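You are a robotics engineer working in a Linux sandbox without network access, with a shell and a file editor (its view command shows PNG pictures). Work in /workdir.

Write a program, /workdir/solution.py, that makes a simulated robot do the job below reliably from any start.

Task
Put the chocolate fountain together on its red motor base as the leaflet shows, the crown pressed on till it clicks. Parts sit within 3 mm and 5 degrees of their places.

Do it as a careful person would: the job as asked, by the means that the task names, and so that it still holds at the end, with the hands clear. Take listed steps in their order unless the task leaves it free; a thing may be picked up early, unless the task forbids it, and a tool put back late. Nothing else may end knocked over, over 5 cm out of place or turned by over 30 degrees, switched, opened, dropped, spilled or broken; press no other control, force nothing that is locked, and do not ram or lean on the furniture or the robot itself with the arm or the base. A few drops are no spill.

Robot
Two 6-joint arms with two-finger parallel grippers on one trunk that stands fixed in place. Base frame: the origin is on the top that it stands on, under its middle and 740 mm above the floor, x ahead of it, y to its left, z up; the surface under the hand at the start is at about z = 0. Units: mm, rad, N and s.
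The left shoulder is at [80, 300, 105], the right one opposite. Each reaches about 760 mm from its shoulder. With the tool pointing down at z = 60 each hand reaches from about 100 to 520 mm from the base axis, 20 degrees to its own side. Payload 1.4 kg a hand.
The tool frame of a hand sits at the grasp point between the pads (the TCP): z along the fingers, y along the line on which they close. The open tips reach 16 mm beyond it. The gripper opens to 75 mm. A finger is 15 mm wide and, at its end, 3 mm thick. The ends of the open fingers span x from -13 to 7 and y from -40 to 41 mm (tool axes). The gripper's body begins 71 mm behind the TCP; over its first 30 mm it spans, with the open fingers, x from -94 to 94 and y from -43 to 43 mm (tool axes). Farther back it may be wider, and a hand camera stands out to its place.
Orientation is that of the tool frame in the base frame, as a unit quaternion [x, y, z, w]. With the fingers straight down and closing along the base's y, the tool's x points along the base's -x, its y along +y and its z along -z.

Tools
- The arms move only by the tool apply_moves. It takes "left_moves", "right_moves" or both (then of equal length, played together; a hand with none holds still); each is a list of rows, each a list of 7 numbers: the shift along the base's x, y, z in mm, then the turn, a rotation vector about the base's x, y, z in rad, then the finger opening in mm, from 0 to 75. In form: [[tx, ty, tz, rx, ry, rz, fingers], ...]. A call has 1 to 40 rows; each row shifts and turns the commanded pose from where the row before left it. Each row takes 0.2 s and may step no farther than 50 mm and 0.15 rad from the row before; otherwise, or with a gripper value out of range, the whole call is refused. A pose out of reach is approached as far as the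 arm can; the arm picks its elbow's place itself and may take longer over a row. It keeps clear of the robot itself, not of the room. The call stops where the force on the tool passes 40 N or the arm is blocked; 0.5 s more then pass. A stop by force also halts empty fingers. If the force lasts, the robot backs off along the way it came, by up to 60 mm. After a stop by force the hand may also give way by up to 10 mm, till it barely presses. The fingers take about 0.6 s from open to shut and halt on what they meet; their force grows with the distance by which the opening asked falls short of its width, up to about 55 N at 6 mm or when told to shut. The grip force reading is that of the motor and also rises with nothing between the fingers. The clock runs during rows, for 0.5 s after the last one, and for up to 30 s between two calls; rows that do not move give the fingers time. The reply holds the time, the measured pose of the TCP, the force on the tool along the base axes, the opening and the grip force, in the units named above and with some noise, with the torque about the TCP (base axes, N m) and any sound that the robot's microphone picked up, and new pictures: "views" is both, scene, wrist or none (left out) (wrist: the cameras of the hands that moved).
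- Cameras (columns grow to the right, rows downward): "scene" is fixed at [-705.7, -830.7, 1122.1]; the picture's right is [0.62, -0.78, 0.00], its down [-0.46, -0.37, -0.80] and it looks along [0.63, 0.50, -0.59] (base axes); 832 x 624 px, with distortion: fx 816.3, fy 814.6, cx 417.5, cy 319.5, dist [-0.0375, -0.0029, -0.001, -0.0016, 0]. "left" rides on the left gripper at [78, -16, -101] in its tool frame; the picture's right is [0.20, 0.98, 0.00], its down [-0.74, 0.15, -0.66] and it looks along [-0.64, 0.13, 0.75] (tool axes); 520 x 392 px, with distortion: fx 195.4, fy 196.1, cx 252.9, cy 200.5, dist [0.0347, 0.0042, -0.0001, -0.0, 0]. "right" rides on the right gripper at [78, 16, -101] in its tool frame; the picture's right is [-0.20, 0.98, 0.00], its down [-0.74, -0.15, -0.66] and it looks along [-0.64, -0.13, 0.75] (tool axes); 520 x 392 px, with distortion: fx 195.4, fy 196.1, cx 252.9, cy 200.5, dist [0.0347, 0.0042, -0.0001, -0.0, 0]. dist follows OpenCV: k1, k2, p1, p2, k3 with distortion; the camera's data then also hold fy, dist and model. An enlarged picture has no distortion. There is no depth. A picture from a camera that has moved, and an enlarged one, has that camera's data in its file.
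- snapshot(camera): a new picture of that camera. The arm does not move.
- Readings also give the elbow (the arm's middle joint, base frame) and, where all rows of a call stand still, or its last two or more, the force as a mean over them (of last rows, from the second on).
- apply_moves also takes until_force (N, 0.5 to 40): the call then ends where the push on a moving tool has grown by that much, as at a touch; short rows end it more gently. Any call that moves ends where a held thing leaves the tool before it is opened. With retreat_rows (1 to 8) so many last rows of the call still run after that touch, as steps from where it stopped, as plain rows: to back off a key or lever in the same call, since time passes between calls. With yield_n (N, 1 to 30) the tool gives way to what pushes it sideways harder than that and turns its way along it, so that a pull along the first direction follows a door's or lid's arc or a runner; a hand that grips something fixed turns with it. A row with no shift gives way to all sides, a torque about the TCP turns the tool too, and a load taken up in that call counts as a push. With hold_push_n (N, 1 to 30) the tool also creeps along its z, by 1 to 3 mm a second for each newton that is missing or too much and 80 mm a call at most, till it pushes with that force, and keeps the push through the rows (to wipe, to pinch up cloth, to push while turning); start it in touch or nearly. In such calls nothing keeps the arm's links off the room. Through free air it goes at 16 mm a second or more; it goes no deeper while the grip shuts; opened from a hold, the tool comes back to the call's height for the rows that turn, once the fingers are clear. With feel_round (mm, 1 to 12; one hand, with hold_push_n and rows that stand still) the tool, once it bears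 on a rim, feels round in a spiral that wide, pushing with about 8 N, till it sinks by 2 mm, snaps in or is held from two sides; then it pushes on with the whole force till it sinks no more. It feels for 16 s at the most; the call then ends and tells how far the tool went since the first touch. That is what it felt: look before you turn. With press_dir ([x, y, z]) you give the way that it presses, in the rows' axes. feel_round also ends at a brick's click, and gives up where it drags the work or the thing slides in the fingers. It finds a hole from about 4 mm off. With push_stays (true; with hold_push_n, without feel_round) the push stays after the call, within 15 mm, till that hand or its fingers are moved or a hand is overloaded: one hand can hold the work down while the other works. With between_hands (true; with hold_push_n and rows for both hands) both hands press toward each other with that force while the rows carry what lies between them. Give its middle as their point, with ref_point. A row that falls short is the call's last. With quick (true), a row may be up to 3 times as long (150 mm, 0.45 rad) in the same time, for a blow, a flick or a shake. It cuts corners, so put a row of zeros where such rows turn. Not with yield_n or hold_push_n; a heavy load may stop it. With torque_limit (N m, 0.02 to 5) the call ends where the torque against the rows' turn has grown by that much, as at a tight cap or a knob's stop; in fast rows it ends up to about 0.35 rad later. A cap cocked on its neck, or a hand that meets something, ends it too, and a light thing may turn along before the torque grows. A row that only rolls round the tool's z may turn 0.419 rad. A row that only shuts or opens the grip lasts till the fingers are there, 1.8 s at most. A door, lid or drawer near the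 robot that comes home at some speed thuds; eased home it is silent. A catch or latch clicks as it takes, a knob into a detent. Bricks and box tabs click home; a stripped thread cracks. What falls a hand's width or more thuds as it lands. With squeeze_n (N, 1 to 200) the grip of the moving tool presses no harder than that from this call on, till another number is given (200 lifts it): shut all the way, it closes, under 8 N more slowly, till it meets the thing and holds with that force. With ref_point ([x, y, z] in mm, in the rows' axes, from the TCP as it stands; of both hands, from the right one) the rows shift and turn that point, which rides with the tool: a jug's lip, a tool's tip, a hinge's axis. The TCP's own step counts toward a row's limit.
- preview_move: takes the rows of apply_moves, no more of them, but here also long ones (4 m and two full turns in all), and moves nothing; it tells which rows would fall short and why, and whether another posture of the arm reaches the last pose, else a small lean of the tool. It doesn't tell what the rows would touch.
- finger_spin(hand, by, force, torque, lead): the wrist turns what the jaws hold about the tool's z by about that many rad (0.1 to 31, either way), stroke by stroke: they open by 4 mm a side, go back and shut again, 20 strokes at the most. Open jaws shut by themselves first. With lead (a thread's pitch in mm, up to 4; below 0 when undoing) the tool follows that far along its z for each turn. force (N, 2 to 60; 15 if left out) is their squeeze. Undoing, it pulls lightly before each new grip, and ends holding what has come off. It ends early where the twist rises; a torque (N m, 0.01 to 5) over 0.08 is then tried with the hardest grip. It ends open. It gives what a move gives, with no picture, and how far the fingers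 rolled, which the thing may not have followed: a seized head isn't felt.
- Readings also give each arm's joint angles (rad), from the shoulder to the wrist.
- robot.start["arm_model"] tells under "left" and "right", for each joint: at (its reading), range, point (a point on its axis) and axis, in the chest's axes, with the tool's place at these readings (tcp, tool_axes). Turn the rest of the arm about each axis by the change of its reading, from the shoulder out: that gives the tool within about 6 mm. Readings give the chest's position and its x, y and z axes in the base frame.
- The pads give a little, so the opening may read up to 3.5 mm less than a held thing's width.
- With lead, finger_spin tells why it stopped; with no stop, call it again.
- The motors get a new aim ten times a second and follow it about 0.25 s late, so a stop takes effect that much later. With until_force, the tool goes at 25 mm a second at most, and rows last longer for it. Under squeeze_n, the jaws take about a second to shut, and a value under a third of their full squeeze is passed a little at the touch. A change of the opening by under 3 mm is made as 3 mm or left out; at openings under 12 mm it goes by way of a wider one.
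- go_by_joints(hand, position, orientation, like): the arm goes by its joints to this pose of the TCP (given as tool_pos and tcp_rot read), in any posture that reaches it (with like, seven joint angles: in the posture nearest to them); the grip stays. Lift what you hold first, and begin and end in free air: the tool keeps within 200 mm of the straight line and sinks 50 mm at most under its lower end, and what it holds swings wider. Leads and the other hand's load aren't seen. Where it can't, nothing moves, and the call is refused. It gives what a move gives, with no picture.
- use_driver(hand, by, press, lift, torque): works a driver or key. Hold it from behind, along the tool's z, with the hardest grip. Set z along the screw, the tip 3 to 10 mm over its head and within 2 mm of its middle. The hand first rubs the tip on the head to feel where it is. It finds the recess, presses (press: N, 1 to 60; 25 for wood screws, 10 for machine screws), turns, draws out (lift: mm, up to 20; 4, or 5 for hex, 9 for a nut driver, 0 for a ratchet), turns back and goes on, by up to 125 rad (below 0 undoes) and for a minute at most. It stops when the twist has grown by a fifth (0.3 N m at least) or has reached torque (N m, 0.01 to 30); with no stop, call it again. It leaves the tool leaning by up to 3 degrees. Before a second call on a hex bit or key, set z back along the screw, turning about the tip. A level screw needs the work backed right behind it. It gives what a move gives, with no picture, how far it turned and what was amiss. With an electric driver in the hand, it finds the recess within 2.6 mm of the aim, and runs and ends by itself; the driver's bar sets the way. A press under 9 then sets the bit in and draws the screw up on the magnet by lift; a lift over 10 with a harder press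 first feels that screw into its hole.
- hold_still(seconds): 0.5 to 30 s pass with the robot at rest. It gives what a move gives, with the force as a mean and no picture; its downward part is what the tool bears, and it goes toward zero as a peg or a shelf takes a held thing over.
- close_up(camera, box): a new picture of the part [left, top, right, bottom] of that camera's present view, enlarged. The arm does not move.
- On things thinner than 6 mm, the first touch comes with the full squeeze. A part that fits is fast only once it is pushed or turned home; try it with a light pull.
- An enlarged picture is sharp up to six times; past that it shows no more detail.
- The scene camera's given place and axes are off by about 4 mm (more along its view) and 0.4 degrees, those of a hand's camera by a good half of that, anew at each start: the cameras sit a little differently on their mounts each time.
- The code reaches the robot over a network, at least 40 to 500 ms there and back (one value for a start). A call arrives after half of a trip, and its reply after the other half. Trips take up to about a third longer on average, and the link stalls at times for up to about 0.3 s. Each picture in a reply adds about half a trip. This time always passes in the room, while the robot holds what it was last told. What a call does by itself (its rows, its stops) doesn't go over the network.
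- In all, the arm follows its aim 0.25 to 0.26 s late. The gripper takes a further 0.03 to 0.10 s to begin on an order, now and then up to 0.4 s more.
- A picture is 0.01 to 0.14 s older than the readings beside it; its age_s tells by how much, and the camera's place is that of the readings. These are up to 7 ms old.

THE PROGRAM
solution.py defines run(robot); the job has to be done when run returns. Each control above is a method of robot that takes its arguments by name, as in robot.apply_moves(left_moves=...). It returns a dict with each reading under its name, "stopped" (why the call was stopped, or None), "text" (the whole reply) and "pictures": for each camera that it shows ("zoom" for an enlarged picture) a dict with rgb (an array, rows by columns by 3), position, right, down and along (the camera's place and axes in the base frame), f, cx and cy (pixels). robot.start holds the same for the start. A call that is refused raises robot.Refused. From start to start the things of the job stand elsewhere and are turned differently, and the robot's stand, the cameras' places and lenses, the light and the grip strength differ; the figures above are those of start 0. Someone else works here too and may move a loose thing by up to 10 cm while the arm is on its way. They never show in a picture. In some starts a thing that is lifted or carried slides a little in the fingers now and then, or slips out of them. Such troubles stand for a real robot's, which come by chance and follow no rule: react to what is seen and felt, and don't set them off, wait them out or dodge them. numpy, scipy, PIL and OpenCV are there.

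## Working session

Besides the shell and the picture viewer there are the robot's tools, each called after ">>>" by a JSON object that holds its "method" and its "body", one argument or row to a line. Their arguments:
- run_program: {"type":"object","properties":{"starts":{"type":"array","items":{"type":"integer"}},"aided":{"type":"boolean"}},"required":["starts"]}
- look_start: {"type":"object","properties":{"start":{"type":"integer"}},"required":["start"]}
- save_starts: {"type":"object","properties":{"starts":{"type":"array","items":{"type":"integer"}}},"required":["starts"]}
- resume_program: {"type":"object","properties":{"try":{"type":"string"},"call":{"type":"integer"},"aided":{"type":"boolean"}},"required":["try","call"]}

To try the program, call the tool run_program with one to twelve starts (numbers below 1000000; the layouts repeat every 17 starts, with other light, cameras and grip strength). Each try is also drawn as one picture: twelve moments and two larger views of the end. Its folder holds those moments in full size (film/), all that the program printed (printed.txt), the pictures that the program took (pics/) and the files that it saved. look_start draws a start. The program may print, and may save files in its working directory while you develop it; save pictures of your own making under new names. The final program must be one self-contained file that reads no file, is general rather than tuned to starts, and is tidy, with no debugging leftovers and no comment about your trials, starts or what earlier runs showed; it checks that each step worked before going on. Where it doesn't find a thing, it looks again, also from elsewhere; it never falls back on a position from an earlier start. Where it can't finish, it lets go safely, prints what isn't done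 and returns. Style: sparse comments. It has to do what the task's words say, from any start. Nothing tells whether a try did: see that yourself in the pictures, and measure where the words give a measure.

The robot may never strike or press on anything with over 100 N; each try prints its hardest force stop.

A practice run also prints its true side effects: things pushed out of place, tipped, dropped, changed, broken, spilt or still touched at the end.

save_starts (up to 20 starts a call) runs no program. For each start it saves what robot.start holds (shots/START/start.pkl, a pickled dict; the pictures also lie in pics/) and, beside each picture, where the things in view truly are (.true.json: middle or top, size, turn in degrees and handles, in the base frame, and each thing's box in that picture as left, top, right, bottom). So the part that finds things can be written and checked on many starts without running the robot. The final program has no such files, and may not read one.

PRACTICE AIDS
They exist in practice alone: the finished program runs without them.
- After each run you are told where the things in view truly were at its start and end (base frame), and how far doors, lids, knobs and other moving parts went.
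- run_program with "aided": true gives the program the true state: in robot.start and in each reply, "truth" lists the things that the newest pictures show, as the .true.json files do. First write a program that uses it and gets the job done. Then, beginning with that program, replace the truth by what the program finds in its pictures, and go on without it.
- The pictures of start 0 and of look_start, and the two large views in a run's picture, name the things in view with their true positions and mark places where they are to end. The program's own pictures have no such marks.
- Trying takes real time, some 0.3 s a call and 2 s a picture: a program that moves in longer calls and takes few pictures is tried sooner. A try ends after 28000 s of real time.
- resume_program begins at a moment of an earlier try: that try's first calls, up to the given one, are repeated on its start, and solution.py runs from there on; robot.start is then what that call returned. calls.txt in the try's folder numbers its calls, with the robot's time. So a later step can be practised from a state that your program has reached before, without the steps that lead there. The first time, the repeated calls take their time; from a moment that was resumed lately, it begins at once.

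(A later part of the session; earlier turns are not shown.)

```bash
cd /workdir; cat src/j_survey.py src/k_handle.py
```

```text
class Survey(Bench):
    """Finds the parts and maps what else stands on the table."""
    SWEEPS = [((-65, -20, 25), (240, 240, 0.45)), ((-85, -40, 5, 50, 80), (185, 195, 0.3))]

    def __init__(self, robot):
        super().__init__(robot)
        self.bare, self.seen, self.white = (np.zeros(TABLE.shape[:2], int) for _ in range(3))
        self.own = (np.abs(TABLE[..., 0] - 20) < 70) & (np.abs(TABLE[..., 1]) < 430)
        self.clutter = skyline(np.clip(165 + 1.8 * (TABLE[..., 0] - 480), 165, 290) * ~self.own)

    def travel(self, arm, goal):
        route = self.space(arm).route(goal, arm.width, arm.load and arm.load.local)
        if route is None:
            raise Trouble("there is no free way for the %s arm" % arm.side)
        arm.follow(arm.sweep(*route, pace=0.7 if arm.load else 1.0))
        arm.wary = False

    def park(self, arm):
        outward = np.sign(arm.chain.foot[1])
        yaw, out = combinations(outward * np.array([0.7, 0.2, 1.2, -0.3]), [190, 250])
        p, R = arm.chain.foot + out[:, None] * polar(yaw) + 300 * UP, hand_rotation(yaw, 0.65)
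        merit = self.space(arm).merit(p[:, None], R[:, None], arm.width)
        i = np.argmax(merit - 0.02 * np.arange(len(p)) + arm.wary * RNG.uniform(0, 0.5, len(p)))
        goal = arm.solve(p[i], R[i])[0]
        if np.abs(goal - arm.q).max() > 0.05:
            self.travel(arm, goal)

    def rise(self):
        for arm in self.arms:
            p, R = arm.pose()
            arm.glide(p + 60 * UP, about(np.cross(UP, polar(arm.q[0])), -0.25) @ R)

    def overview(self):
        return self.scene, self.picture(self.scene, TABLE[12:-30:10, 60:-35:10].reshape(-1, 3) + 50 * UP, 40)

    def outlooks(self, yaws, stance):
        """Yields views of the table, from the fixed camera and from each hand as it turns."""
        out, z, tilt = np.array([stance, (200, 290, 0.65), (200, 360, 0.95)]).T
        for arm in self.arms:
            self.park(arm)
        yield self.overview()
        for arm in self.arms:
            for yaw in np.sign(arm.chain.foot[1]) * rad(yaws):
                P, R = arm.chain.foot + np.outer(out, polar(yaw)) + np.outer(z, UP), hand_rotation(yaw, tilt)
                for i in np.flatnonzero(self.space(arm).merit(P[:, None], R[:, None], arm.width) > 0.1)[:1]:
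                    with contextlib.suppress(Trouble):
                        self.travel(arm, arm.solve(P[i], R[i])[0])
                    yield arm.camera, self.picture(arm.camera)
                    if abs(yaw) == rad(abs(yaws[0])):
                        yield self.overview()
            self.park(arm)

    def review(self, camera, view):
        """Measures the known parts in a view, and with them the camera; tells whether any was found."""
        parts = [p for p in self.known() if p.on not in self.arms and view.sees(p.body.cloud(25)).mean() > 0.3]
        parts.sort(key=lambda p: norm(p.body.middle - view.eye) / np.sqrt(p.body.shape.radius))
        if parts[1:]:
            self.measure(camera, view, parts[0], (0,), along=parts)
        found = [self.measure(camera, view, part, (0,)) for part in parts]
        self.settle(camera, view)
        return any(found)

    def identify(self, part, views, clues, fallen):
        """Weighs the places where the views show a part; returns the body if one is well borne out."""
        others = [p.body for p in self.known([part])]
        for lying in [True] if part.name == "auger" else [False, True][:1 + (fallen and part.name in SIDES)]:
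            clues += [(body, []) for merit, body in sightings(views[-1], part.name, others, lying)[:2] if merit > 0.35]
        for body, votes in clues:
            for view in views[len(votes):]:
                clear = view.sees(body.cloud(15), others).mean() > 0.7 and view.scale(body.middle) > 0.3
                votes.append(max(judge(view, body, others)[0] - 0.45, -0.12) if clear else 0)
        free = [(sum(votes), body) for body, votes in clues if all(norm(body.middle - b.middle) > 40 for b in others)]
        support, body = max(free, key=lambda clue: clue[0], default=(0, None))
        return body if support > 0.2 else None

    def find(self, parts, first=False):
        """Looks round until the parts are found; the first time it also maps the whole table."""
        views, clues = [], {part: [] for part in parts}
        for part in parts:
            part.drop()
        for sweep in self.SWEEPS:
            charts = []
            for camera, view in self.outlooks(*sweep):
                steady = self.review(camera, view) or camera is self.scene
                views.append(view)
                for part in [part for part in parts if not part.guess]:
                    body = self.identify(part, views, clues[part], not first)
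                    if body:
                        part.lay(body, 12)
                        self.measure(camera, view, part, (0,))
                if steady or any(self.spread(camera, part) < 10 for part in self.known()):
                    charts.append(self.settle(camera, view))
                if not first and all(part.guess for part in parts):
                    break
            for view in charts:
                self.chart(view)
            self.map_clutter()
            if all(part.guess for part in parts):
                return True
        return False

    def find_fountain(self):
        """Finds the base again, with all that is on it."""
        base = self.stack[0]
        if not self.stack[1:]:
            return self.find([base])
        views = (pair for sweep in self.SWEEPS for pair in self.outlooks(*sweep))
        base.lost = not any(self.measure(camera, view, base, (0, 10, 50), along=self.stack) for camera, view in views)
        return not base.lost

    def chart(self, view):
        """Notes where a view shows the bare table and where something else."""
        maps = paint_maps(view)
        covered = np.zeros(maps["wood"].shape, np.uint8)
        for part in self.known():
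            uv = view.project(part.body.cloud(15))
            if view.inside(uv).any():
                cv2.fillConvexPoly(covered, cv2.convexHull(uv[uv[:, 0] > -1e4].astype(np.int32)), 1)
        seen = view.sees(TABLE.reshape(-1, 3)).reshape(self.bare.shape) & ~view.lookup(cv2.dilate(covered, disc(25)), TABLE)
        seen &= ~view.lookup(maps["sheen"], TABLE)
        self.bare += seen & view.lookup(cv2.erode(np.uint8(maps["wood"]), np.ones((2, 2))), TABLE)
        self.white += seen & view.lookup(maps["paper"], TABLE)
        self.seen += seen

    def map_clutter(self):
        """What never showed as bare table is taken for a box, or for a leaflet leaning back where it is white."""
        for part in self.known():
            if part.on is None:
                near = KDTree(level(part.body.cloud(12))).query(TABLE, distance_upper_bound=18)[0]
                self.bare += np.isfinite(near)
        taken = cv2.morphologyEx(np.uint8((self.seen > 0) & (self.bare == 0) & ~self.own), cv2.MORPH_OPEN, disc(12))
        paper = cv2.morphologyEx(np.uint8(2 * self.white > self.seen) * taken, cv2.MORPH_CLOSE, disc(40))
        paper = cv2.dilate(cv2.morphologyEx(paper, cv2.MORPH_OPEN, disc(90)), disc(40))
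        front = np.maximum.accumulate(np.where(taken, -60, TABLE[..., 0]))
        self.heights = taken * np.where((paper > 0) & (front > 150), np.minimum(1.8 * (TABLE[..., 0] - front), 280), 125)
        self.clutter = skyline(self.heights)
class Handler(Survey):
    """Takes parts up, sets them down and moves them to where they are easier to take."""
    SQUEEZE = 30

    def __init__(self, robot):
        super().__init__(robot)
        self.setbacks, self.borders = 0, None

    def whim(self):
        """After a setback, choices are varied."""
        return RNG.uniform(0.4, 1) if self.setbacks else 1.0

    def around(self, arm, part):
        """The obstacles for a hand that works on a part."""
        return self.space(arm, [part], self.stack[0].body.foot if part.on else None)

    def approach(self, body):
        """The distances at which a hand halts on its way to a part."""
        return np.array([95, 45, 15, 0] if body.middle[2] < 82 else [55, 35, 15, 0])

    def best_grasp(self, space, body, grip):
        P, R = grip.poses(body)
        back = self.approach(body)[[0, 1, 3], None]
        line = np.concatenate([P[:, None] - back * R[:, None, :, 2], P[:, None] + 50 * UP], 1)
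        merit = space.merit(line, R[:, None], grip.open)
        i = merit.argmax()
        return merit[i], R[i]

    def take(self, arm, part, grip):
        R = self.best_grasp(self.around(arm, part), part.body, grip)[1]
        arm.grip, arm.width = grip, grip.open

        def goal(back):
            body = part.body
            p, axes = pose_for(grip.load, body.foot, body.axis, R)
            return p - back * axes[:, 2], axes

        far, *halts = self.approach(part.body)
        self.travel(arm, arm.solve(*goal(far))[0])
        if part.name == "crown" and not part.on and (self.setbacks or part.body.axis[2] < 0.7):
            self.check_attitude(arm, part)
        for back in halts + [0] * 4:
            part.loosen(0.5)
            if not self.look(arm.camera, part)[0] and back > 0 and not self.look(self.scene, part, doubts=(0,))[0]:
                raise Lost(part)
            miss = goal(0)[0] - arm.pose()[0]
            if norm(level(miss)) < 1.8 and abs(miss[2]) < 1.3:
                break
            arm.glide(*goal(back), free=back > 0)
        p, R = arm.pose()
        local, on_table = part.body.moved(R.T, -R.T @ p), part.on is None
        arm.fingers(0, squeeze_n=self.SQUEEZE)
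        if abs(arm.opening - grip.width + 1) > 4:
            raise Lost(part)
        pinch, axis = local.at(grip.height) * [1, 0, 1], unit(local.axis * [1, 0, 1])
        part.put(Body(part.name, pinch - grip.height * axis, axis), Part.HELD, 1.5, arm)
        arm.load, arm.pinch, part.lifted = part, arm.opening, True
        self.weigh(arm)
        if on_table:
            for height in (20, 50):
                arm.glide(p + height * UP, R)
            self.look(arm.camera, part)

    def check_attitude(self, arm, part):
        """Only from close by does it show which way up the crown has come to rest."""
        body = part.body
        choices = [resting(part.name, body.middle, axis) for axis in (body.axis, UP, -UP, *polar(HEADINGS[::2]))]
        best, views = self.likeliest(part, [arm.camera], choices, [6, 6, 4, 0.03, 0.03, 0.12], favour=0.04)
        if best:
            part.lay(choices[best], 8)
            self.measure(*views[0], part)
            if part.body.axis @ body.axis < 0.95:
                raise Trouble("the %s has turned over" % part.name)

    def check_load(self, arm):
        """Finds out whether a hand still has its load, and how far that has slid; tells whether it is held as meant."""
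        part, arm.load = arm.load, None
        for _ in range(3):
            with contextlib.suppress(Trouble):
                arm.fingers(0, squeeze_n=self.SQUEEZE)
        if arm.opening < 5:
            part.drop()
            return False
        arm.load, arm.pinch = part, arm.opening
        slides, body = np.arange(-6, 84, 6), part.body
        best, views = self.likeliest(part, [arm.camera, self.scene], [body.moved(shift=-s * body.axis) for s in slides])
        if best is not None:
            part.put(part.local.moved(shift=-slides[best] * part.local.axis), Part.HELD, 2.5, arm)
        for camera, view in views:
            self.measure(camera, view, part)
        return abs(arm.opening - arm.grip.width + 1) < 3 and (best is None or slides[best] < 10)

    def weigh(self, arm):
        self.belief.loosen((arm.side, "sag"), [0, 0.008, 0.01, 0.015, 0.01, 0])

    def withdraw(self, arm):
        """Takes the open hand back from what it held, by the roomiest short way."""
        p, R = arm.pose()
        ways = np.array([unit(up * UP - back * R[:, 2]) for back, up in ((1, 0), (1, 0.5), (1, 1.5), (0, 1))])
        line = p + ways[:, None] * np.array([[25], [55]])
        q, room = arm.solve(line, np.broadcast_to(R, line.shape + (3,)))
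        gap = self.space(arm).gap(q, arm.width)
        merit = np.minimum(gap, 20).sum(1) + 500 * np.minimum(room.min(1) - 0.04, 0)
        if room[merit.argmax()].min() > 0:
            arm.glide(line[merit.argmax(), -1], R, free=False)

    def let_go(self, arm):
        arm.load = None
        arm.fingers(arm.grip.open)
        self.weigh(arm)
        self.withdraw(arm)

    def free_places(self, part, count):
        """Poses for a part on the bare table, well away from everything else."""
        things = KDTree(level(np.vstack([self.clutter, *(p.body.cloud(12) for p in self.known([part]))])))
        places = TABLE[(self.bare > 0) & (TABLE[..., 0] > 100)]
        found, fallen = [], part.body.axis[2] < 0.7
        for place in RNG.permutation(places[(places[:, :2] @ self.borders[:, :2].T + self.borders[:, 2] < 0).all(1)])[:3000]:
            lying = part.name == "auger" or fallen and (part.name == "crown" or part.name == "tower" and len(found) % 3)
            body = resting(part.name, place, polar(RNG.uniform(-np.pi, np.pi)) if lying else UP)
            cloud = level(body.cloud(20))
            inside = (cloud[:, :2] @ self.borders[:, :2].T + self.borders[:, 2] < 0).all() and cloud[:, 0].min() > 80
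            if inside and things.query(cloud)[0].min() > 25:
                found.append(body)
            if len(found) == count:
                break
        return found

    def set_down(self, arm, body):
        part = arm.load
        R = self.best_grasp(self.space(arm), body, arm.grip)[1]
        self.travel(arm, arm.solve(*pose_for(part.local, body.foot + 45 * UP, body.axis, R))[0])
        for height in (30, 15, 5, -1.5):
            part.loosen(0.3)
            for camera in (arm.camera, self.scene):
                self.look(camera, part)
            p, R = pose_for(part.local, body.foot + height * UP, body.axis, R)
            arm.glide(p, R, stride=5, free=False)
            if arm.pose()[0][2] > p[2] + 6:
                break
        part.lay(part.body, 1.5)
        self.let_go(arm)
        self.look(arm.camera, part)

    def put_aside(self, arm):
        """Sets the load down on the table near the hand."""
        space, here = self.space(arm), arm.load.body.middle
        options = [(self.best_grasp(space, body, arm.grip)[0] / (200 + norm(body.middle - here)), body)
                   for body in self.free_places(arm.load, 150)]
        merit, body = max(options, key=lambda option: option[0], default=(0, None))
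        if merit <= 0:
            raise Trouble("there is no room to set the %s down" % arm.load.name)
        self.set_down(arm, body)

    def relay(self, part, finishes):
        """Moves a part to a place where one of the finishes (merit, arm, grip) can take it."""
        spaces = {arm: self.space(arm, [part]) for arm in self.arms}
        starts = [(self.best_grasp(spaces[arm], part.body, grip)[0] * self.whim() * 0.93 ** rank, arm, grip)
                  for arm in self.arms for rank, grip in enumerate(relay_grips(part.body))]
        starts = sorted((s for s in starts if s[0] > 0), key=lambda s: -s[0])[:4]
        best = (0, None, None, None)
        for body in self.free_places(part, 100 if part.body.axis[2] > 0.7 else 400) if starts else ():
            then = max((merit * self.best_grasp(spaces[arm], body, grip)[0] for merit, arm, grip in finishes), default=0)
            for merit, arm, grip in starts:
                if merit * then > best[0]:
                    merit *= then * self.best_grasp(spaces[arm], body, grip)[0] / (1 + norm(body.middle - part.body.middle) / 1500)
                    best = max(best, (merit, arm, grip, body), key=lambda option: option[0])
        _, arm, grip, body = best
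        if arm is None:
            raise Trouble("no hand can get at the %s" % part.name)
        self.take(arm, part, grip)
        self.set_down(arm, body)
```

```bash
cd /workdir; cat src/l_job.py src/m_run.py; cat dev/build.py; cat dev/devlog.py 2>/dev/null || cat devlog.py; cat dev/cfg.json
```

```text
# Where to aim after each miss at a gate: across the arm's plane, in units of the gate's room.
SIDESTEPS = (0, 0, 1.2, -1.2, 0, 2.2, -2.2)


def stations(camera, target):
    """Places from where a hand's camera sees a target, the tool poses for them, and how well each frames it."""
    heading, distance, dip, skew, lift, roll = combinations(np.arange(24) * np.pi / 12, [190, 225, 270, 340, 440],
                                                            rad([12, 24, 36]), rad([0, -28, 28]), rad([0, 18]),
                                                            rad([0, -50, 50, -95, 95]))
    ways = polar(heading) * np.cos(dip)[:, None] - np.outer(np.sin(dip), UP)
    eyes = target - distance[:, None] * ways
    R = hand_rotation(heading + skew, rad(73) - dip + lift) @ about(about(EY, rad(-17)) @ UP, roll)
    x, y, z = camera.axes @ apply(R.transpose(0, 2, 1), ways).T
    framing = np.clip((1.05 - np.abs(x / z)) / 0.7, 0, 1) * np.clip((0.9 + y / z) / 0.4, 0, 1) * (y / z < -0.2)
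    return eyes, eyes - R @ camera.pivot, R, framing * np.cos(dip)


class Job(Handler):
    """Builds the fountain."""
    ATTEMPTS = 15

    def __init__(self, robot):
        super().__init__(robot)
        self.clicked, self.unseen, self.outposts = False, 0, []

    def placings(self, load, R):
        """For each of the tool's axes R: its way down onto the fountain."""
        step = STEPS[load.name]
        P, R = pose_for(load, self.parts[step.support].body.foot, UP, R)
        return P[:, None] + np.outer(np.linspace(step.hover + 12, step.seat, 4), UP), R

    def best_placing(self, arm, part, load, grip):
        lines, R = self.placings(load, hand_rotation(HEADINGS, np.arccos(-load.axis[2])))
        merit = self.space(arm, [part], self.stack[0].body.foot).merit(lines, R[:, None], grip.open)
        return merit.max(), R[merit.argmax()]

    def finishes(self, part):
        """The arms and grips that can put a part on, with their merits."""
        options = [(self.best_placing(arm, part, grip.load, grip)[0] * 0.9 ** rank * self.whim(), arm, grip)
                   for arm in self.arms for rank, grip in enumerate(STEPS[part.name].grips)]
        return [option for option in options if option[0] > 0]

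    def fetch(self, part):
        """Gets a part into a hand that can put it on, if need be by way of another place."""
        for last in (False, False, True):
            finishes = self.finishes(part)
            options = [(merit * self.best_grasp(self.around(arm, part), part.body, grip)[0], arm, grip)
                       for merit, arm, grip in finishes]
            merit, arm, grip = max(options, key=lambda option: option[0], default=(0, None, None))
            if merit > (0 if last or part.on else 0.22 * max(finishes, key=lambda f: f[0], default=[1])[0]):
                self.take(arm, part, grip)
                return arm
            if last or part.on:
                break
            self.relay(part, finishes)
            self.rest()
        raise Trouble("no hand can both take the %s and put it on" % part.name)

    def rest(self):
        for arm in sorted(self.arms, key=lambda arm: norm(level(arm.pose()[0] - self.stack[0].guess.foot))
                          if self.stack[0].guess else 0):
            if not arm.load:
                self.park(arm)

    def watch(self, worker, postures, target):
        """Brings the free hand to where its camera adds most to what the other cameras see of a place."""
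        arm, posture = self.other(worker), postures[len(postures) // 3]
        eyes, P, R, framing = stations(arm.camera, target)
        goals = arm.solve(P, R)[0]
        merit = self.space(arm, postures=list(postures)).merit(P[:, None], R[:, None], 75) * framing
        points = target + np.array([20 * polar(a) + z * UP for a in (0.0, 2.1, 4.2) for z in (-30, -10, 10)])
        blockers = [MAST, *worker.blockers(posture)]

        def clear(eye, hiders):
            return 1 - np.any([b.blocks(points, eye) for b in hiders], 0).mean()

        def sight(eye):
            return np.eye(3) - np.outer(unit(target - eye), unit(target - eye))

        known = np.diag([0.01, 0.01, 0.15]) + sum(0.5 * sight(eye) for eye in self.outposts[-1:])
        if worker.load and worker.load.name != "auger":
            p, axes = worker.pose(posture)
            known += sight(p + axes @ worker.camera.pivot)
        scene = self.scene.aim().eye
        for i in np.flatnonzero(merit > 0):
            free = clear(eyes[i], blockers)
            info = known + free * min(225 / norm(target - eyes[i]), 0.95) ** 2 * sight(eyes[i])
            info += 0.3 * clear(scene, [*blockers, Balls(*arm.balls(goals[i], 75))]) ** 2 * sight(scene)
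            merit[i] *= self.whim() * free / np.trace(np.linalg.inv(info)[:2, :2]) ** 0.8
        for i in np.argsort(-merit)[:4]:
            if merit[i] > 0 and self.space(arm).route(goals[i], 75) is not None:
                arm.width = 75
                self.travel(arm, goals[i])
                self.outposts += [eyes[i]] * bool(worker.load)
                return [arm.camera]
        return []

    def offset(self, part):
        """A part's height on its support, its sideways error where it goes in, and its lean."""
        step = STEPS[part.name]
        body, support = part.body, self.parts[step.support].body
        height = (body.foot - support.foot) @ support.axis
        probe = step.mouth + max(step.gates[-1][0] - height, 0) * (part.name == "auger")
        return height, level(body.at(probe) - support.at(height + probe)), norm(body.axis - support.axis)

    def observe(self, cameras, part, near=False):
        support = self.parts[STEPS[part.name].support]
        part.loosen(0.3)
        support.rock()
        focus = support.body.at(support.body.shape.height) if near and part.name == "auger" else None
        there, held = zip(*(self.look(camera, support, part, focus=focus) for camera in cameras))
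        self.unseen = 0 if any(held) else self.unseen + (False in held)
        if self.unseen > 2:
            raise Trouble("the %s has shifted in the fingers" % part.name)
        return any(there)

    def split(self, arm, v):
        """A level vector's shares along and across an arm's plane."""
        return (v @ about(UP, arm.q[0]))[:2]

    def shift(self, arm, height, along=0.0, across=0.0, straighten=False, free=True):
        """Takes the load to a height, and along and across the arm's plane, with as few joints as will do."""
        (p, R), body, now = arm.pose(), arm.load.body, self.offset(arm.load)[0]
        centre, ahead = body.at(STEPS[body.name].mouth), polar(arm.q[0])
        side, lean = np.cross(UP, ahead), swing(body.axis, UP)
        turn = about(UP, across / ((centre - arm.chain.foot) @ ahead)) @ rot(lean if straighten else side * (lean @ side))
        goal = centre + along * ahead + across * side + (height - now) * UP
        arm.glide(goal + turn @ (p - centre), turn @ R, stride=5, free=free)

    def probe(self, arm, cameras, gate):
        """Lowers the load past an edge; tells whether it got through or came to rest on it."""
        part = arm.load
        for depth in STEPS[part.name].depths:
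            self.shift(arm, gate - depth, free=False)
            self.trace(part, -gate)
            if self.offset(part)[0] < gate - depth + 4:
                self.observe(cameras, part, True)
            height, error, _ = self.offset(part)
            if height > gate - depth + 4 or norm(error) > 8:
                break
        else:
            return True
        if part.name == "auger" and abs(height - gate) < 6:
            # Resting on the rim fixes the height, and with it the depth along the camera's line of sight.
            row = shifted(part.body.foot)[2] @ (part.jacobian() - self.parts["tower"].jacobian())
            self.belief.learn(row, gate - height, 0.5)
        return False

    def pass_gate(self, arm, cameras, gate, room):
        """Lines the load up just above an edge and lowers it past; returns whether it got through."""
        part, step = arm.load, STEPS[arm.load.name]
        aim, misses, tries = np.array([-0.4, 0]), 0, 0
        for i in range(45):
            self.observe(cameras, part, i % 4 > 0)
            height, error, _ = self.offset(part)
            if height < gate - step.depths[-1] + 4:
                if norm(error) > 8:
                    raise Trouble("the %s went past the fountain" % part.name)
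                return True
            along, across = self.split(arm, error) - aim
            allowed = (0.55 * room + 0.04 * misses) * (1 + 0.1 * tries)
            upright = norm(level(part.body.axis)) < 0.02 + 0.002 * tries
            self.trace(part, gate)
            if height > gate + 3 + 3 * room or abs(across) > allowed or abs(along) > allowed + 0.4 or not upright:
                self.shift(arm, max(gate + 2.5, height - 30), -along, -across * (abs(across) > allowed), not upright)
                tries += 1
                continue
            if self.probe(arm, cameras, gate):
                return True
            if step.guided and gate == step.gates[-1][0]:
                return False
            if misses == len(SIDESTEPS):
                break
            slide = self.split(arm, self.offset(part)[1])[0]
            aim = np.array([-np.sign(slide) * (0.9, 0.3, 1.4, -0.3)[misses % 4], min(room, 1.8) * SIDESTEPS[misses]])
            misses, tries = misses + 1, 0
            self.shift(arm, gate + 2.5, aim[0] - slide)
        raise Trouble("the %s would not go on" % part.name)

    def confine(self, part, height):
        """A point of the auger that is inside the tower cannot be far from the tower's axis."""
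        tower = self.parts["tower"]
        for way in (EX, EY):
            point, body = part.body.at(height), tower.body
            miss = way @ (body.at((point - body.foot) @ body.axis) - point)
            part.loosen(max(abs(miss) - 2, 0))
            self.belief.learn(way @ shifted(point)[:3] @ (part.jacobian() - tower.jacobian()), miss, 1.3)

    def sink(self, arm, cameras):
        """Lowers the auger down the tower, keeping it in the middle."""
        part, goal = arm.load, np.inf
        for _ in range(10):
            for inside in (0, SHAPES["tower"].height - self.offset(part)[0]):
                self.confine(part, inside)
            height, error, _ = self.offset(part)
            self.trace(part, 1)
            if height < PIN + 33:
                return
            stuck = height > goal + 10
            self.shift(arm, height + (8 if stuck else -5), *self.split(arm, -error), norm(level(part.body.axis)) > 0.015)
            goal = max(self.offset(part)[0] - 25, PIN + 8)
            self.shift(arm, goal, free=False)
            self.observe(cameras, part)
        raise Trouble("the auger sticks in the tower")

    def find_pin(self, arm, cameras):
        """Swings the auger's foot about inside the tower, dabbing, until its socket sinks over the drive pin."""
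        part = arm.load
        for i in range(30):
            if i % 6 == 0:
                self.observe(cameras, part)
            base, tower = self.stack[0].body, self.parts["tower"].body
            aim = base.at(base.shape.height + 3) + 0.7 * np.sqrt(i) * polar(2.4 * i)
            p, R = pose_for(part.local, aim, unit(tower.at(tower.shape.height) - aim), arm.pose()[1])
            for drop in (0, 11):
                arm.glide(p - drop * UP, R, stride=5, free=False)
            self.trace(part, i)
            if self.offset(part)[0] < PIN - 4:
                self.observe(cameras, part)
                if self.offset(part)[0] < PIN - 3.5:
                    return
        raise Trouble("the auger would not go on its pin")

    def over_fountain(self, part, reach):
        height, error, _ = self.offset(part)
        return norm(error) < reach and height < STEPS[part.name].hover + 8

    def put_on(self, arm):
        part, step = arm.load, STEPS[arm.load.name]
        support, R, threaded = self.parts[step.support], arm.pose()[1], self.over_fountain(part, 12)
        if not threaded:
            merit, R = self.best_placing(arm, part, part.local, arm.grip)
            if merit <= 0:
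                raise Trouble("the %s cannot be brought over the fountain" % part.name)
        lines, R = self.placings(part.local, R[None])
        postures = arm.solve(lines[0], np.repeat(R, lines.shape[1], 0))[0]
        if not threaded:
            self.travel(arm, postures[0])
        cameras = self.watch(arm, postures, support.body.at(step.gates[0][0] + step.mouth)) + [arm.camera, self.scene]
        self.unseen = 0
        self.stack[0].loosen(1.5)
        if not any([self.observe(cameras, part) for _ in range(2)]):
            raise Lost(self.stack[0])
        if not threaded:
            arm.glide(*pose_for(part.local, support.body.at(step.hover), UP, R[0]))
        if all(self.pass_gate(arm, cameras, *gate) for gate in step.gates):
            if part.name == "auger":
                self.sink(arm, cameras)
                self.checkpoint("pin")
                self.find_pin(arm, cameras)
            self.shift(arm, step.stop, free=False)
        self.trace(part, 0)
        return cameras

    def press(self, arm):
        """Presses the crown down harder and harder until it clicks."""
        self.checkpoint("press")
        arm.fingers(0, squeeze_n=200)
        rest = arm.command
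        for force in (4, 8, 12, 16, 20, 24, 28, 31, 34, 37):
            if not self.snapped(arm):
                arm.push(rest, arm.load.body.middle, force)
                self.trace(arm.load, force)
        arm.push(rest, arm.load.body.middle, 0)

    def snapped(self, arm):
        self.clicked = self.clicked or "snap" in arm.heard or "click" in arm.heard
        return self.clicked

    def inspect(self, part, cameras):
        """Tells whether a part is in its place on the fountain, or None if it is not on it at all."""
        step, support = STEPS[part.name], self.parts[STEPS[part.name].support]
        part.put(Body(part.name, step.seat * UP), Part.SEATED, 1.5, support)
        support.rock()
        for camera in cameras:
            self.look(camera, support, doubts=(0,))
        choices = [Body(part.name, support.body.at(height), support.body.axis) for height in step.rests]
        best, views = self.likeliest(part, cameras, choices)
        if best is None:
            return None
        part.put(Body(part.name, step.rests[best] * UP), Part.ASKEW, 1.0 if part.name == "auger" else 1.5, support)
        for camera, view in views:
            self.measure(camera, view, part, (0, 2.5))
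        self.trace(part, -1)
        height, error, lean = self.offset(part)
        if abs(height - step.seat) > 2.8 or norm(error) > 6 or lean > 0.075:
            return False
        part.put(Body(part.name, step.seat * UP), Part.SEATED, 1.5, support)
        for camera, view in views:
            self.measure(camera, view, part, (0,))
        return True

    def search(self, part):
        """Looks for a part on the fountain, then on the table; tells whether it is in its place."""
        step, foot, placed = STEPS[part.name], self.stack[0].body.foot, None
        if part.lifted:
            idle = max(self.arms, key=lambda arm: abs(norm(arm.chain.foot - foot) - 480))
            cameras = self.watch(idle, [idle.q], self.parts[step.support].body.at(step.gates[-1][0] + step.mouth))
            placed = self.inspect(part, cameras + [self.scene])
        if placed is None and not self.find([part]):
            self.stack[0].lost = bool(self.stack[1:])
            raise Trouble("the %s is nowhere to be seen" % part.name)
        return placed

    def attempt(self, part):
        """One go at a part; it returns only with the part in its place."""
        step = STEPS[part.name]
        arm = next((arm for arm in self.arms if arm.load), None)
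        if arm is None:
            if self.stack[0].lost and not self.find_fountain():
                raise Trouble("the motor base is nowhere to be seen")
            if not part.lost and not part.on and self.settle(self.scene).sees(part.body.cloud(15)).all():
                part.lost = self.look(self.scene, part)[0] is False
            if part.lost and self.search(part) and (part.name != "crown" or self.clicked):
                return
            self.rest()
            arm = self.fetch(part)
            arm.heard = ""
        cameras = self.put_on(arm)
        if part.name == "crown":
            self.press(arm)
        part.put(Body(part.name, step.seat * UP), Part.SEATED, 1.5, self.parts[step.support])
        self.let_go(arm)
        if not self.inspect(part, cameras) or part.name == "crown" and not self.snapped(arm):
            raise Lost(part)

    def unload(self, arm, firm):
        """Leaves the load on the fountain if it is far enough on, or else sets it down beside it."""
        part, step = arm.load, STEPS[arm.load.name]
        height = self.offset(part)[0]
        far_on = step.rests[-1] + (3 if part.name == "auger" else -3) if firm else step.gates[0][0] + 3
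        if self.over_fountain(part, 12) and height < far_on:
            self.snapped(arm)
            part.put(Body(part.name, height * UP), Part.ASKEW, 1.5, self.parts[step.support])
            part.lost = True
            return self.let_go(arm)
        if self.over_fountain(part, 45):
            self.shift(arm, step.hover + 15, free=False)
        self.put_aside(arm)

    def recover(self, trouble):
        """Empties the hands and takes them out of the way; a part that is lined up and firmly held may stay."""
        self.setbacks += 1
        if isinstance(trouble, Lost):
            trouble.part.lost = True
        stay = trouble and self.setbacks % 3 and not self.stack[0].lost
        for arm in self.arms:
            firm = arm.load and self.check_load(arm)
            if arm.load:
                if not (stay and firm and self.over_fountain(arm.load, 12)):
                    self.unload(arm, firm)
            elif arm.width < 75:
                arm.fingers(max(arm.width, arm.grip.open))
                self.withdraw(arm)
                arm.width = 75
        self.rest()

    def install(self, part):
        self.setbacks, self.outposts, trouble = 0, [], None
        for _ in range(self.ATTEMPTS):
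            try:
                if trouble:
                    self.recover(trouble)
                if part not in self.stack:
                    self.attempt(part)
                    self.stack.append(part)
                return self.rest()
            except Trouble as new:
                trouble = new
            self.note("TROUBLE", trouble)
        raise trouble

    def give_up(self):
        for _ in range(3):
            try:
                return self.recover(None)
            except (Trouble, self.robot.Refused):
                pass

    def survey(self):
        self.rise()
        self.find(list(self.parts.values()), first=True)
        corners = [arm.chain.foot for arm in self.arms] + [point for part in self.known() for point in part.body.cloud(25)]
        self.borders = ConvexHull(np.array(corners)[:, :2]).equations

    def trace(self, *a):
        pass

    def note(self, *a):
        pass

    def checkpoint(self, tag):
        pass
def run(robot):
    job = Job(robot)
    try:
        job.survey()
        for name in STEPS:
            job.install(job.parts[name])
        print("The fountain is put together and its crown has clicked.")
    except (Trouble, robot.Refused) as trouble:
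        job.give_up()
        left = [name for name in STEPS if job.parts[name] not in job.stack]
        print("Stopped, because %s. Not put on: %s." % (trouble, ", ".join(left) or "nothing"))
import glob,sys
src=''.join(open(f).read().rstrip('\n')+'\n\n\n' for f in sorted(glob.glob('/workdir/src/[a-z]_*.py'))).rstrip('\n')+'\n'
open('/workdir/dev/built.py','w').write(src)
if len(sys.argv)>1 and sys.argv[1]=='final': open('/workdir/solution.py','w').write(src)
else: open('/workdir/solution.py','w').write(open('/workdir/dev/wrap.py').read())
import sys,os,pickle,time,json,glob,traceback,copy
import built as B
from built import *
np.set_printoptions(precision=1,suppress=True,linewidth=170)
NAMES={'fountain motor base':'base','fountain basin':'basin','fountain tower':'tower','large fountain tier':'large','medium fountain tier':'medium','small fountain tier':'small','fountain auger':'auger','fountain crown':'crown'}
CFG=json.load(open('/workdir/dev/cfg.json'))
F=open('log.txt','w',buffering=1)
def log(*a): print(*a,file=F)
class Proxy:
    def __init__(s,robot): s.__dict__.update(r=robot,n=0,start=robot.start,truth={})
    def __getattr__(s,k):
        f=getattr(s.r,k)
        if k=='Refused': return f
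        def g(**kw):
            s.n+=1;r=f(**kw)
            if r.get('stopped'): log('   STOP',s.n,r['stopped'])
            for kk in r:
                if 'out of reach' in kk: log('   STOP',s.n,'SHORT',r[kk])
            if r.get('heard'): log('   SOUND',s.n,r['heard'])
            for t in r.get('truth') or []:
                if t['name'] in NAMES: s.truth[NAMES[t['name']]]=t
            return r
        return g
ST={'k':0,'fits':[]}
_fit=B.fit
def fit2(view,bodies,S,others=(),pivot=None):
    m=_fit(view,bodies,S,others,pivot);ST['fits'].append((m,S));return m
B.fit=fit2
_measure=B.Bench.measure
def measure(self,camera,view,part,*a,**k):
    ST['fits']=[];ok=_measure(self,camera,view,part,*a,**k)
    if not hasattr(view,'id'): ST['k']+=1;view.id=ST['k'];view.im=view.rgb.copy()
    log('      pic%d call%d %s %s %s'%(view.id,self.robot.n,camera.name,part.name+'*'*bool(k.get('along')),ok),' | '.join('%.2f n%d s%.0f %s'%(m.score,m.count,m.twist@np.linalg.solve(S,m.twist),m.twist[:3]) for m,S in ST['fits']))
    self.settle(camera,view)
    L=Outline(view,[part.body],[p.body for p in self.known([part])],np.zeros(3),5.)
    for u in L.uv: cv2.circle(view.im,tuple(np.rint(u*16).astype(int)),12,(0,255,0) if ok else (255,0,255),-1,cv2.LINE_AA,4)
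    os.makedirs('v',exist_ok=True);im=view.im.copy();cv2.putText(im,'%d %s'%(view.id,camera.name),(5,18),0,.6,(255,255,0),2);cv2.imwrite('v/%03d.jpg'%view.id,im[...,::-1])
    return ok
B.Bench.measure=measure
def trace(self,part,target):
    height,error,lean=self.offset(part)
    if part.on in self.arms: error=self.split(part.on,error)
    a=part.on if part.on in self.arms else None;t=self.robot.truth.get(part.name)
    log('  %s call%d h %.1f err %s lean %.1f -> %.1f'%(part.name,self.robot.n,height,error[:2],np.degrees(lean),target),*(('F',a.force,'lag',1e3*(a.command-a.q),'grip %.1f'%a.opening) if a else ()),*((t['foot_top_z'],t['tilt']) if t else ()))
B.Job.trace=trace
_play=B.Arm.play
def play(self,*a,**k):
    o=self.opening;l=self.load
    try: _play(self,*a,**k)
    finally:
        if l and abs(self.opening-o)>1.2: log('   OPENING',self.robot.n,o,self.opening)
B.Arm.play=play
B.Job.note=lambda self,*a: log('NOTE',*[np.round(x,2).tolist() if isinstance(x,np.ndarray) else x for x in a],'call',self.robot.n)
def wrap(cls,name):
    f=getattr(cls,name)
    def g(self,*a,**k):
        d=lambda x: getattr(x,'side',None) or getattr(x,'name',None) or (round(float(x),2) if isinstance(x,float) else '%.0f'%np.degrees(np.arctan2(-x.load.axis[0],-x.load.axis[2])) if isinstance(x,Grip) else '')
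        log(name,*[d(x) for x in a],'call',self.robot.n,'t%.0f'%(time.time()-T0));return f(self,*a,**k)
    setattr(cls,name,g)
T0=time.time()
B.Job.ATTEMPTS=CFG.get('attempts',5)
for n in CFG.get('wrap',[]):
    if hasattr(B.Job,n): wrap(B.Job,n)
def save(job,tag):
    r=job.robot;job.robot=None
    for a in job.arms: a.robot=None
    pickle.dump((job,r.n),open('state_%s.pkl'%tag,'wb'));job.robot=r
    for a in job.arms: a.robot=r
    log('SAVED',tag,'call',r.n)
B.Job.checkpoint=save
if CFG.get('exec'): exec(CFG['exec'])
def main(robot):
    robot=Proxy(robot)
    if CFG.get('raw'): return __import__(CFG['raw']).main(robot,CFG)
    if CFG.get('resume'):
        job,robot.n=pickle.load(open('/workdir/runs/'+CFG['resume'],'rb'));job.robot=robot
        for a in job.arms: a.robot=robot
        for p in job.parts.values(): p.lifted=getattr(p,'lifted',False)
    else:
        job=Job(robot)
        job.survey()
        log('FOUND',*['%s %s'%(p.name,p.body.middle[:2].round()) for p in job.known()],'call',robot.n)
    try:
        if CFG.get('exp'): return __import__(CFG['exp']).main(job)
        for n in STEPS:
            if job.parts[n] in job.stack: continue
            save(job,n)
            job.install(job.parts[n])
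            if n==CFG.get('last'): break
        print('DONE')
    except Exception as e:
        log(traceback.format_exc());print('FAILED',repr(e))
{"wrap":["install","take","put_on","set_down","recover","search","find"]}
```

```bash
cd /workdir; cat dev/ed.py dev/lg.py dev/rp.py dev/s5.py dev/par.sh; ls runs | tail -12; grep -n "TROUBLE\|recover\|NOTE\|search\|find \|take\|install" runs/044_start41/log.txt | head -40
```

```text
def sub(f,a,b):
    f='/workdir/src/'+f if '/' not in f else f
    s=open(f).read();assert s.count(a)==1,(f,a,s.count(a));open(f,'w').write(s.replace(a,b))
import sys,glob,re
d=sorted(glob.glob('/workdir/runs/%s*'%sys.argv[1]))[0]
for l in open(d+'/log.txt'):
    l=l.rstrip()
    if l.startswith('      pic'):
        if ('True' in l or 'None' in l) and '-p' not in sys.argv: continue
    if re.match(r' *[~^]|  File|    [a-z]|Traceback|SAVED|install|watch|let_go|put_on',l): continue
    l=re.sub(r' F \[.*grip \S+','',l) if '-f' not in sys.argv else l
    print(re.sub(r' +',' ',l)[:170])
from fake import *
import glob,os
class End(Exception): pass
class Rep:
    def __init__(s,d):
        s.n=int(d.split('start')[1]);s.start=pickle.load(open('/workdir/shots/%d/start.pkl'%s.n,'rb'))
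        fs=sorted(glob.glob(d+'/pics/*.json'),key=lambda f:int(f.split('/')[-1].split('_')[0]))[3:]
        s.fs=[f[:-5] for f in fs][:24];s.k=0
    def get(s,kind):
        if not s.fs or not s.fs[0].endswith(kind): raise End
        f=s.fs.pop(0);s.k+=1;j=json.load(open(f+'.json'));j['rgb']=np.array(Image.open(f+'.png').convert('RGB'));return {'pictures':{kind:j}}
    def snapshot(s,camera): return s.get(camera)
    def close_up(s,camera,box): return s.get('zoom')
def run(d):
    r=Rep(d);job=Job(r);T=truth_bodies(truth_of(r.n));log={n:[] for n in SHAPES};t0=time.time();false={n:0 for n in SHAPES}
    _id=job.identify
    def ident(part,views,clues,fallen):
        b=_id(part,views,clues,fallen);t=T.get(part.name)
        ok=lambda x:t is not None and norm(x.middle-t.middle)<30 and x.axis@t.axis>.9
        log[part.name]=[r.k if b else '-',max([sum(v) for x,v in clues if ok(x)],default=-9)];false[part.name]=max([false[part.name]]+[sum(v) for x,v in clues if not ok(x)]);return b
    job.identify=ident
    try: job.survey()
    except End: pass
    print(r.n,'pics',r.k,' '.join('%s@%s:%.2f%s%s'%(n[:3],*log[n],'/%.2f'%false[n] if false[n]>.05 else '',' WRONG' if p.guess and n in T and (norm(p.body.middle-T[n].middle)>15 or p.body.axis@T[n].axis<.9) else '') for n,p in job.parts.items()),'%.0fs'%(time.time()-t0),flush=True)
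if __name__=='__main__':
    Arm.follow=nofollow
    for a in sys.argv[1:]: run(glob.glob('/workdir/runs/*'+a)[-1] if '_' in a else sorted(glob.glob('/workdir/runs/044_start'+a))[0])
from sv import *
def replay(s):
    d=data(s);job=Job(type('R',(),dict(start=d['start'])))
    def outlooks(yaws,stance):
        S=d['shots']
        if len(yaws)>3: return
        for k in (0,3,2,1,6,5,4):
            n,q,r=S[k]
            for a,x in zip(job.arms,q): a.note(*a.chain.forward(x))
            cam=job.scene if n=='scene' else job.arms[n=='right'].camera
            yield cam,job.settle(cam,cam.read(d['zoom']['pictures']['zoom'] if n=='scene' else r['pictures'][n]))
            job.hist.append(len(job.known()))
        for a in job.arms: a.note(*pose(d['start'],a.side))
        yield job.scene,job.settle(job.scene,job.scene.read(d['start']['pictures']['scene']))
        job.hist.append(len(job.known()))
    job.outlooks=outlooks;job.hist=[]
    _rev=job.review;job.rev=[]
    def rev(c,v): job.rev.append(_rev(c,v));return job.rev[-1]
    job.review=rev
    job.find(list(job.parts.values()),True)
    return job,d
if __name__=='__main__':
  for s in [int(a) for a in sys.argv[1:]]:
    t0=time.time();job,d=replay(s);T=truth_bodies(truth(d))
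    print(s,job.hist,''.join(str(int(r)) for r in job.rev),' '.join('%s %s'%(n[:4],'%.0f%s'%(norm(p.body.middle-T[n].middle),'!'*int(p.body.axis@T[n].axis<.99)) if p.guess else 'NONE') for n,p in job.parts.items()),len(job.clutter),'%.0fs'%(time.time()-t0),flush=True)
    im=np.dstack([job.heights*.9]*3).astype(np.uint8);im[(job.heights==0)&(job.bare>0)]=(0,70,0)
    px=lambda P:np.rint((P[:,1::-1]-[-850,-60])/5).astype(int)
    for t in truth(d):
        if t['name'] in NAMES: continue
        c=np.array(t['centre']);g=np.array([(1,1,0),(1,-1,0),(-1,-1,0),(-1,1,0)])*t['size']/2@about(UP,rad(t['yaw'])).T+c
        cv2.polylines(im,[px(g)],True,(255,0,0))
    for p in job.known():
        for u in px(p.body.cloud(8)): im[u[1],u[0]]=(0,160,255)
    Image.fromarray(im[::-1,::-1]).save('/workdir/pics/map%d.png'%s)
#!/bin/bash
# par.sh script args... : split args over two procs
s=$1;shift;a=();b=();i=0
for x in "$@"; do if ((i++%2)); then b+=($x); else a+=($x); fi; done
export OMP_NUM_THREADS=1 OPENBLAS_NUM_THREADS=1
python $s ${a[@]} >/tmp/pa.txt 2>&1 & python $s ${b[@]} >/tmp/pb.txt 2>&1; wait; cat /tmp/pa.txt /tmp/pb.txt | sort -s -n -k1,1
042_start11
043_start11
044_start34
044_start35
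044_start36
044_start37
044_start38
044_start39
044_start40
044_start41
044_start44
044_start50
1:find  call 2 t3
52:install basin call 21 t691
53:take right basin 30 call 21 t691
106:NOTE basin [1.05, -0.15, -0.15] call 69
115:install tower call 71 t798
117:take right tower 42 call 72 t799
216:NOTE TROUBLE the tower went past the fountain call 142
217:recover  call 142 t942
218:NOTE tower [0.37, 0.33, 0.33, 0.34, 0.42, 0.5, 0.44, 0.4, 0.35, 0.38, -0.05, -0.05, -0.05, -0.05, -0.05] call 147
221:search tower call 151 t965
225:NOTE tower [-0.1, -0.1, -0.1] call 157
226:find  call 157 t981
248:take right tower 70 call 163 t1084
251:NOTE TROUBLE the tower is not where it should be call 166
252:recover  call 166 t1092
253:search tower call 169 t1097
257:NOTE tower [-0.1, -0.1, -0.1] call 175
258:find  call 175 t1112
330:take right tower 110 call 199 t1428
333:NOTE TROUBLE the tower is not where it should be call 202
334:recover  call 202 t1436
335:search tower call 205 t1440
339:NOTE tower [-0.1, -0.1, -0.1] call 211
340:find  call 211 t1455
398:NOTE TROUBLE no hand can get at the tower call 231
399:recover  call 231 t1643
401:search tower call 232 t1651
406:NOTE tower [0.71, -0.0, -0.05] call 238
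413:install large call 240 t1672
415:take right large 48 call 241 t1673
517:NOTE large [1.21, -0.15, -0.15, -0.15] call 314
526:install medium call 317 t1811
528:take left medium 48 call 318 t1813
597:NOTE medium [0.65, 0.04, -0.1] call 377
606:install small call 379 t1936
608:take right small 42 call 380 t1938
712:NOTE small [1.07, -0.15] call 457
721:install auger call 460 t2082
722:take left auger 90 call 460 t2082
814:NOTE auger [0.9, 0.29] call 537
```

```bash
cd /workdir; sed -n 185,226p runs/044_start41/log.txt | cut -c1-200; sed -n 398,413p runs/044_start41/log.txt | cut -c1-200
```

```text
      pic74 call126 right tower True 0.74 n294 s2 [ 0.  -0.1  0.1]
      pic75 call127 scene basin True 0.82 n608 s1 [-0.9  1.2  1.6]
      pic75 call127 scene tower False 0.25 n104 s0 [-0.2  0.4  0.4] | 0.32 n105 s1 [-1.2 -0.5  1.3] | 0.42 n69 s5 [-12.2  -8.8  -1.7]
  tower call127 h 34.7 err [-0.1  1.7] lean 0.2 -> 33.0 F [ 1.1  0.6 -0.5] lag [  3.6 -15.1   2.  -20.1 -14.1  -1.9] grip 43.3 [102.0, 256.0] 0
  tower call128 h 24.6 err [-1.4  2.4] lean 0.3 -> -33.0 F [ 1.4 -0.4  0.1] lag [ -3.4 -15.3   2.3 -22.5  -4.9  -4.2] grip 43.3 [92.0, 246.0] 0
      pic76 call129 left basin True 0.64 n781 s1 [ 0.1 -0.5 -0.1]
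      pic76 call129 left tower True 0.77 n243 s3 [0.2 0.8 0.7]
      pic77 call130 right basin True 0.89 n497 s3 [0.3 0.2 0.6]
      pic77 call130 right tower True 0.73 n291 s3 [-0.  -0.1 -0.2]
      pic78 call131 scene basin True 0.83 n603 s0 [-0.1  0.2  0.1]
      pic78 call131 scene tower False 0.11 n76 s0 [-0.1 -0.   0.1] | 0.33 n93 s7 [-4.3 -3.7 -2. ] | 0.15 n98 s8 [-15.   -7.9 -10.8]
      pic79 call132 left basin True 0.65 n795 s2 [ 0.2 -0.7 -0.1]
      pic79 call132 left tower True 0.76 n247 s2 [-0.2  0.5  0.1]
      pic80 call133 right basin True 0.88 n500 s2 [-0.1  0.1  0.2]
      pic80 call133 right tower True 0.73 n294 s3 [ 0.  -0.  -0.1]
      pic81 call134 scene basin True 0.83 n603 s0 [ 0.  -0.  -0.1]
      pic81 call134 scene tower True 0.11 n77 s0 [ 0.1 -0.2 -0.1] | 0.31 n94 s7 [-4.4 -3.7 -2.2] | 0.76 n86 s9 [-16.1  -9.4  -6.9]
  tower call134 h 18.1 err [-17.6   5.9] lean 2.3 -> 19.1 F [ 1.4 -0.4  0.1] lag [ -3.3 -13.1   0.1 -18.9  -3.3  -1.3] grip 43.3 [92.0, 246.0] 0
      pic82 call136 left basin True 0.61 n719 s1 [ 0.2 -0.5 -0.1]
      pic82 call136 left tower True 0.35 n202 s5 [-3.   5.9  6.4] | 0.33 n174 s4 [1.4 1.5 4.1] | 0.74 n240 s8 [15.9  9.3  6.3]
      pic83 call137 right basin True 0.89 n509 s1 [-0.3  0.2  0.4]
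      pic83 call137 right tower True 0.73 n285 s4 [ 0.5 -0.2  0.1]
      pic84 call138 scene basin True 0.81 n626 s0 [-0.1  0.2  0.2]
      pic84 call138 scene tower False 0.03 n67 s0 [ 0.  -0.1 -0. ] | 0.16 n85 s2 [1.6 1.6 0.2] | 0.18 n206 s16 [16.8 16.7 -9.1]
  tower call138 h 25.4 err [ 9.1 -0.7] lean 2.4 -> 19.1 F [-1.6 -1.5 -1.6] lag [  1.   11.5 -28.6 -13.4 -17.5   0.4] grip 43.3 [91.0, 247.0] 2
      pic85 call140 left basin True 0.65 n777 s1 [ 0.2 -0.5 -0.1]
      pic85 call140 left tower True 0.80 n256 s2 [-0.8  1.3  0.1]
      pic86 call141 right basin True 0.89 n504 s2 [-0.6  0.6  0. ]
      pic86 call141 right tower True 0.73 n294 s1 [ 0.2  0.1 -0.1]
      pic87 call142 scene basin True 0.83 n602 s0 [-0.1  0.1  0.1]
      pic87 call142 scene tower True 0.08 n73 s0 [-0.   0.   0.1] | 0.32 n79 s4 [-3.6 -2.9 -1.9] | 0.81 n85 s10 [-16.9  -9.5  -6. ]
NOTE TROUBLE the tower went past the fountain call 142
recover  call 142 t942
NOTE tower [0.37, 0.33, 0.33, 0.34, 0.42, 0.5, 0.44, 0.4, 0.35, 0.38, -0.05, -0.05, -0.05, -0.05, -0.05] call 147
      pic88 call147 right tower True 0.46 n293 s9 [5.1 0.7 2.3] | 0.44 n284 s8 [8.6 3.9 2.6] | 0.44 n301 s5 [15.6  6.5  0.3]
      pic89 call147 scene tower None 0.00 n0 s0 [0. 0. 0.]
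search tower call 151 t965
      pic90 call154 left base* True 0.66 n996 s5 [ 1.6 -2.7 -1.5]
      pic90 call154 left basin True 0.66 n930 s1 [ 0.4 -0.1 -0.3]
      pic91 call155 scene basin True 0.74 n737 s1 [0.  0.2 0.2]
NOTE tower [-0.1, -0.1, -0.1] call 157
find  call 157 t981
NOTE TROUBLE no hand can get at the tower call 231
recover  call 231 t1643
      pic123 call232 scene tower False 0.30 n586 s4 [-2.9  5.7  5.3] | 0.29 n624 s7 [-4.5  8.1  6.6] | 0.32 n600 s4 [-8.  -7.8 -3.9]
search tower call 232 t1651
      pic124 call235 left base* True 0.48 n992 s21 [ 3.1 -3.6  0.9] | 0.56 n980 s9 [ 2.8 -7.7  0.4] | 0.56 n980 s1 [ 2.8 -7.7  0.4]
      pic124 call235 left basin True 0.58 n909 s0 [ 0.1 -0.4 -0.1]
      pic125 call236 scene base* True 0.68 n1158 s0 [ 0.8 -0.4 -0.8]
      pic125 call236 scene basin True 0.75 n966 s0 [ 0.5 -0.7 -0.8]
NOTE tower [0.71, -0.0, -0.05] call 238
      pic126 call238 left tower True 0.73 n298 s0 [-0.2 -0.5  0.3]
      pic127 call238 scene tower True 0.79 n822 s2 [-1.   2.6  1.9]
  tower call238 h 2.5 err [0.2 0.1] lean 0.0 -> -1.0 [69.0, 223.0] 0
      pic126 call238 left tower True 0.73 n296 s0 [-0.1 -0.3  0.2]
      pic127 call238 scene tower True 0.79 n822 s1 [-1.   2.2  1.9]
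SAVED large call 240
install large call 240 t1672
```

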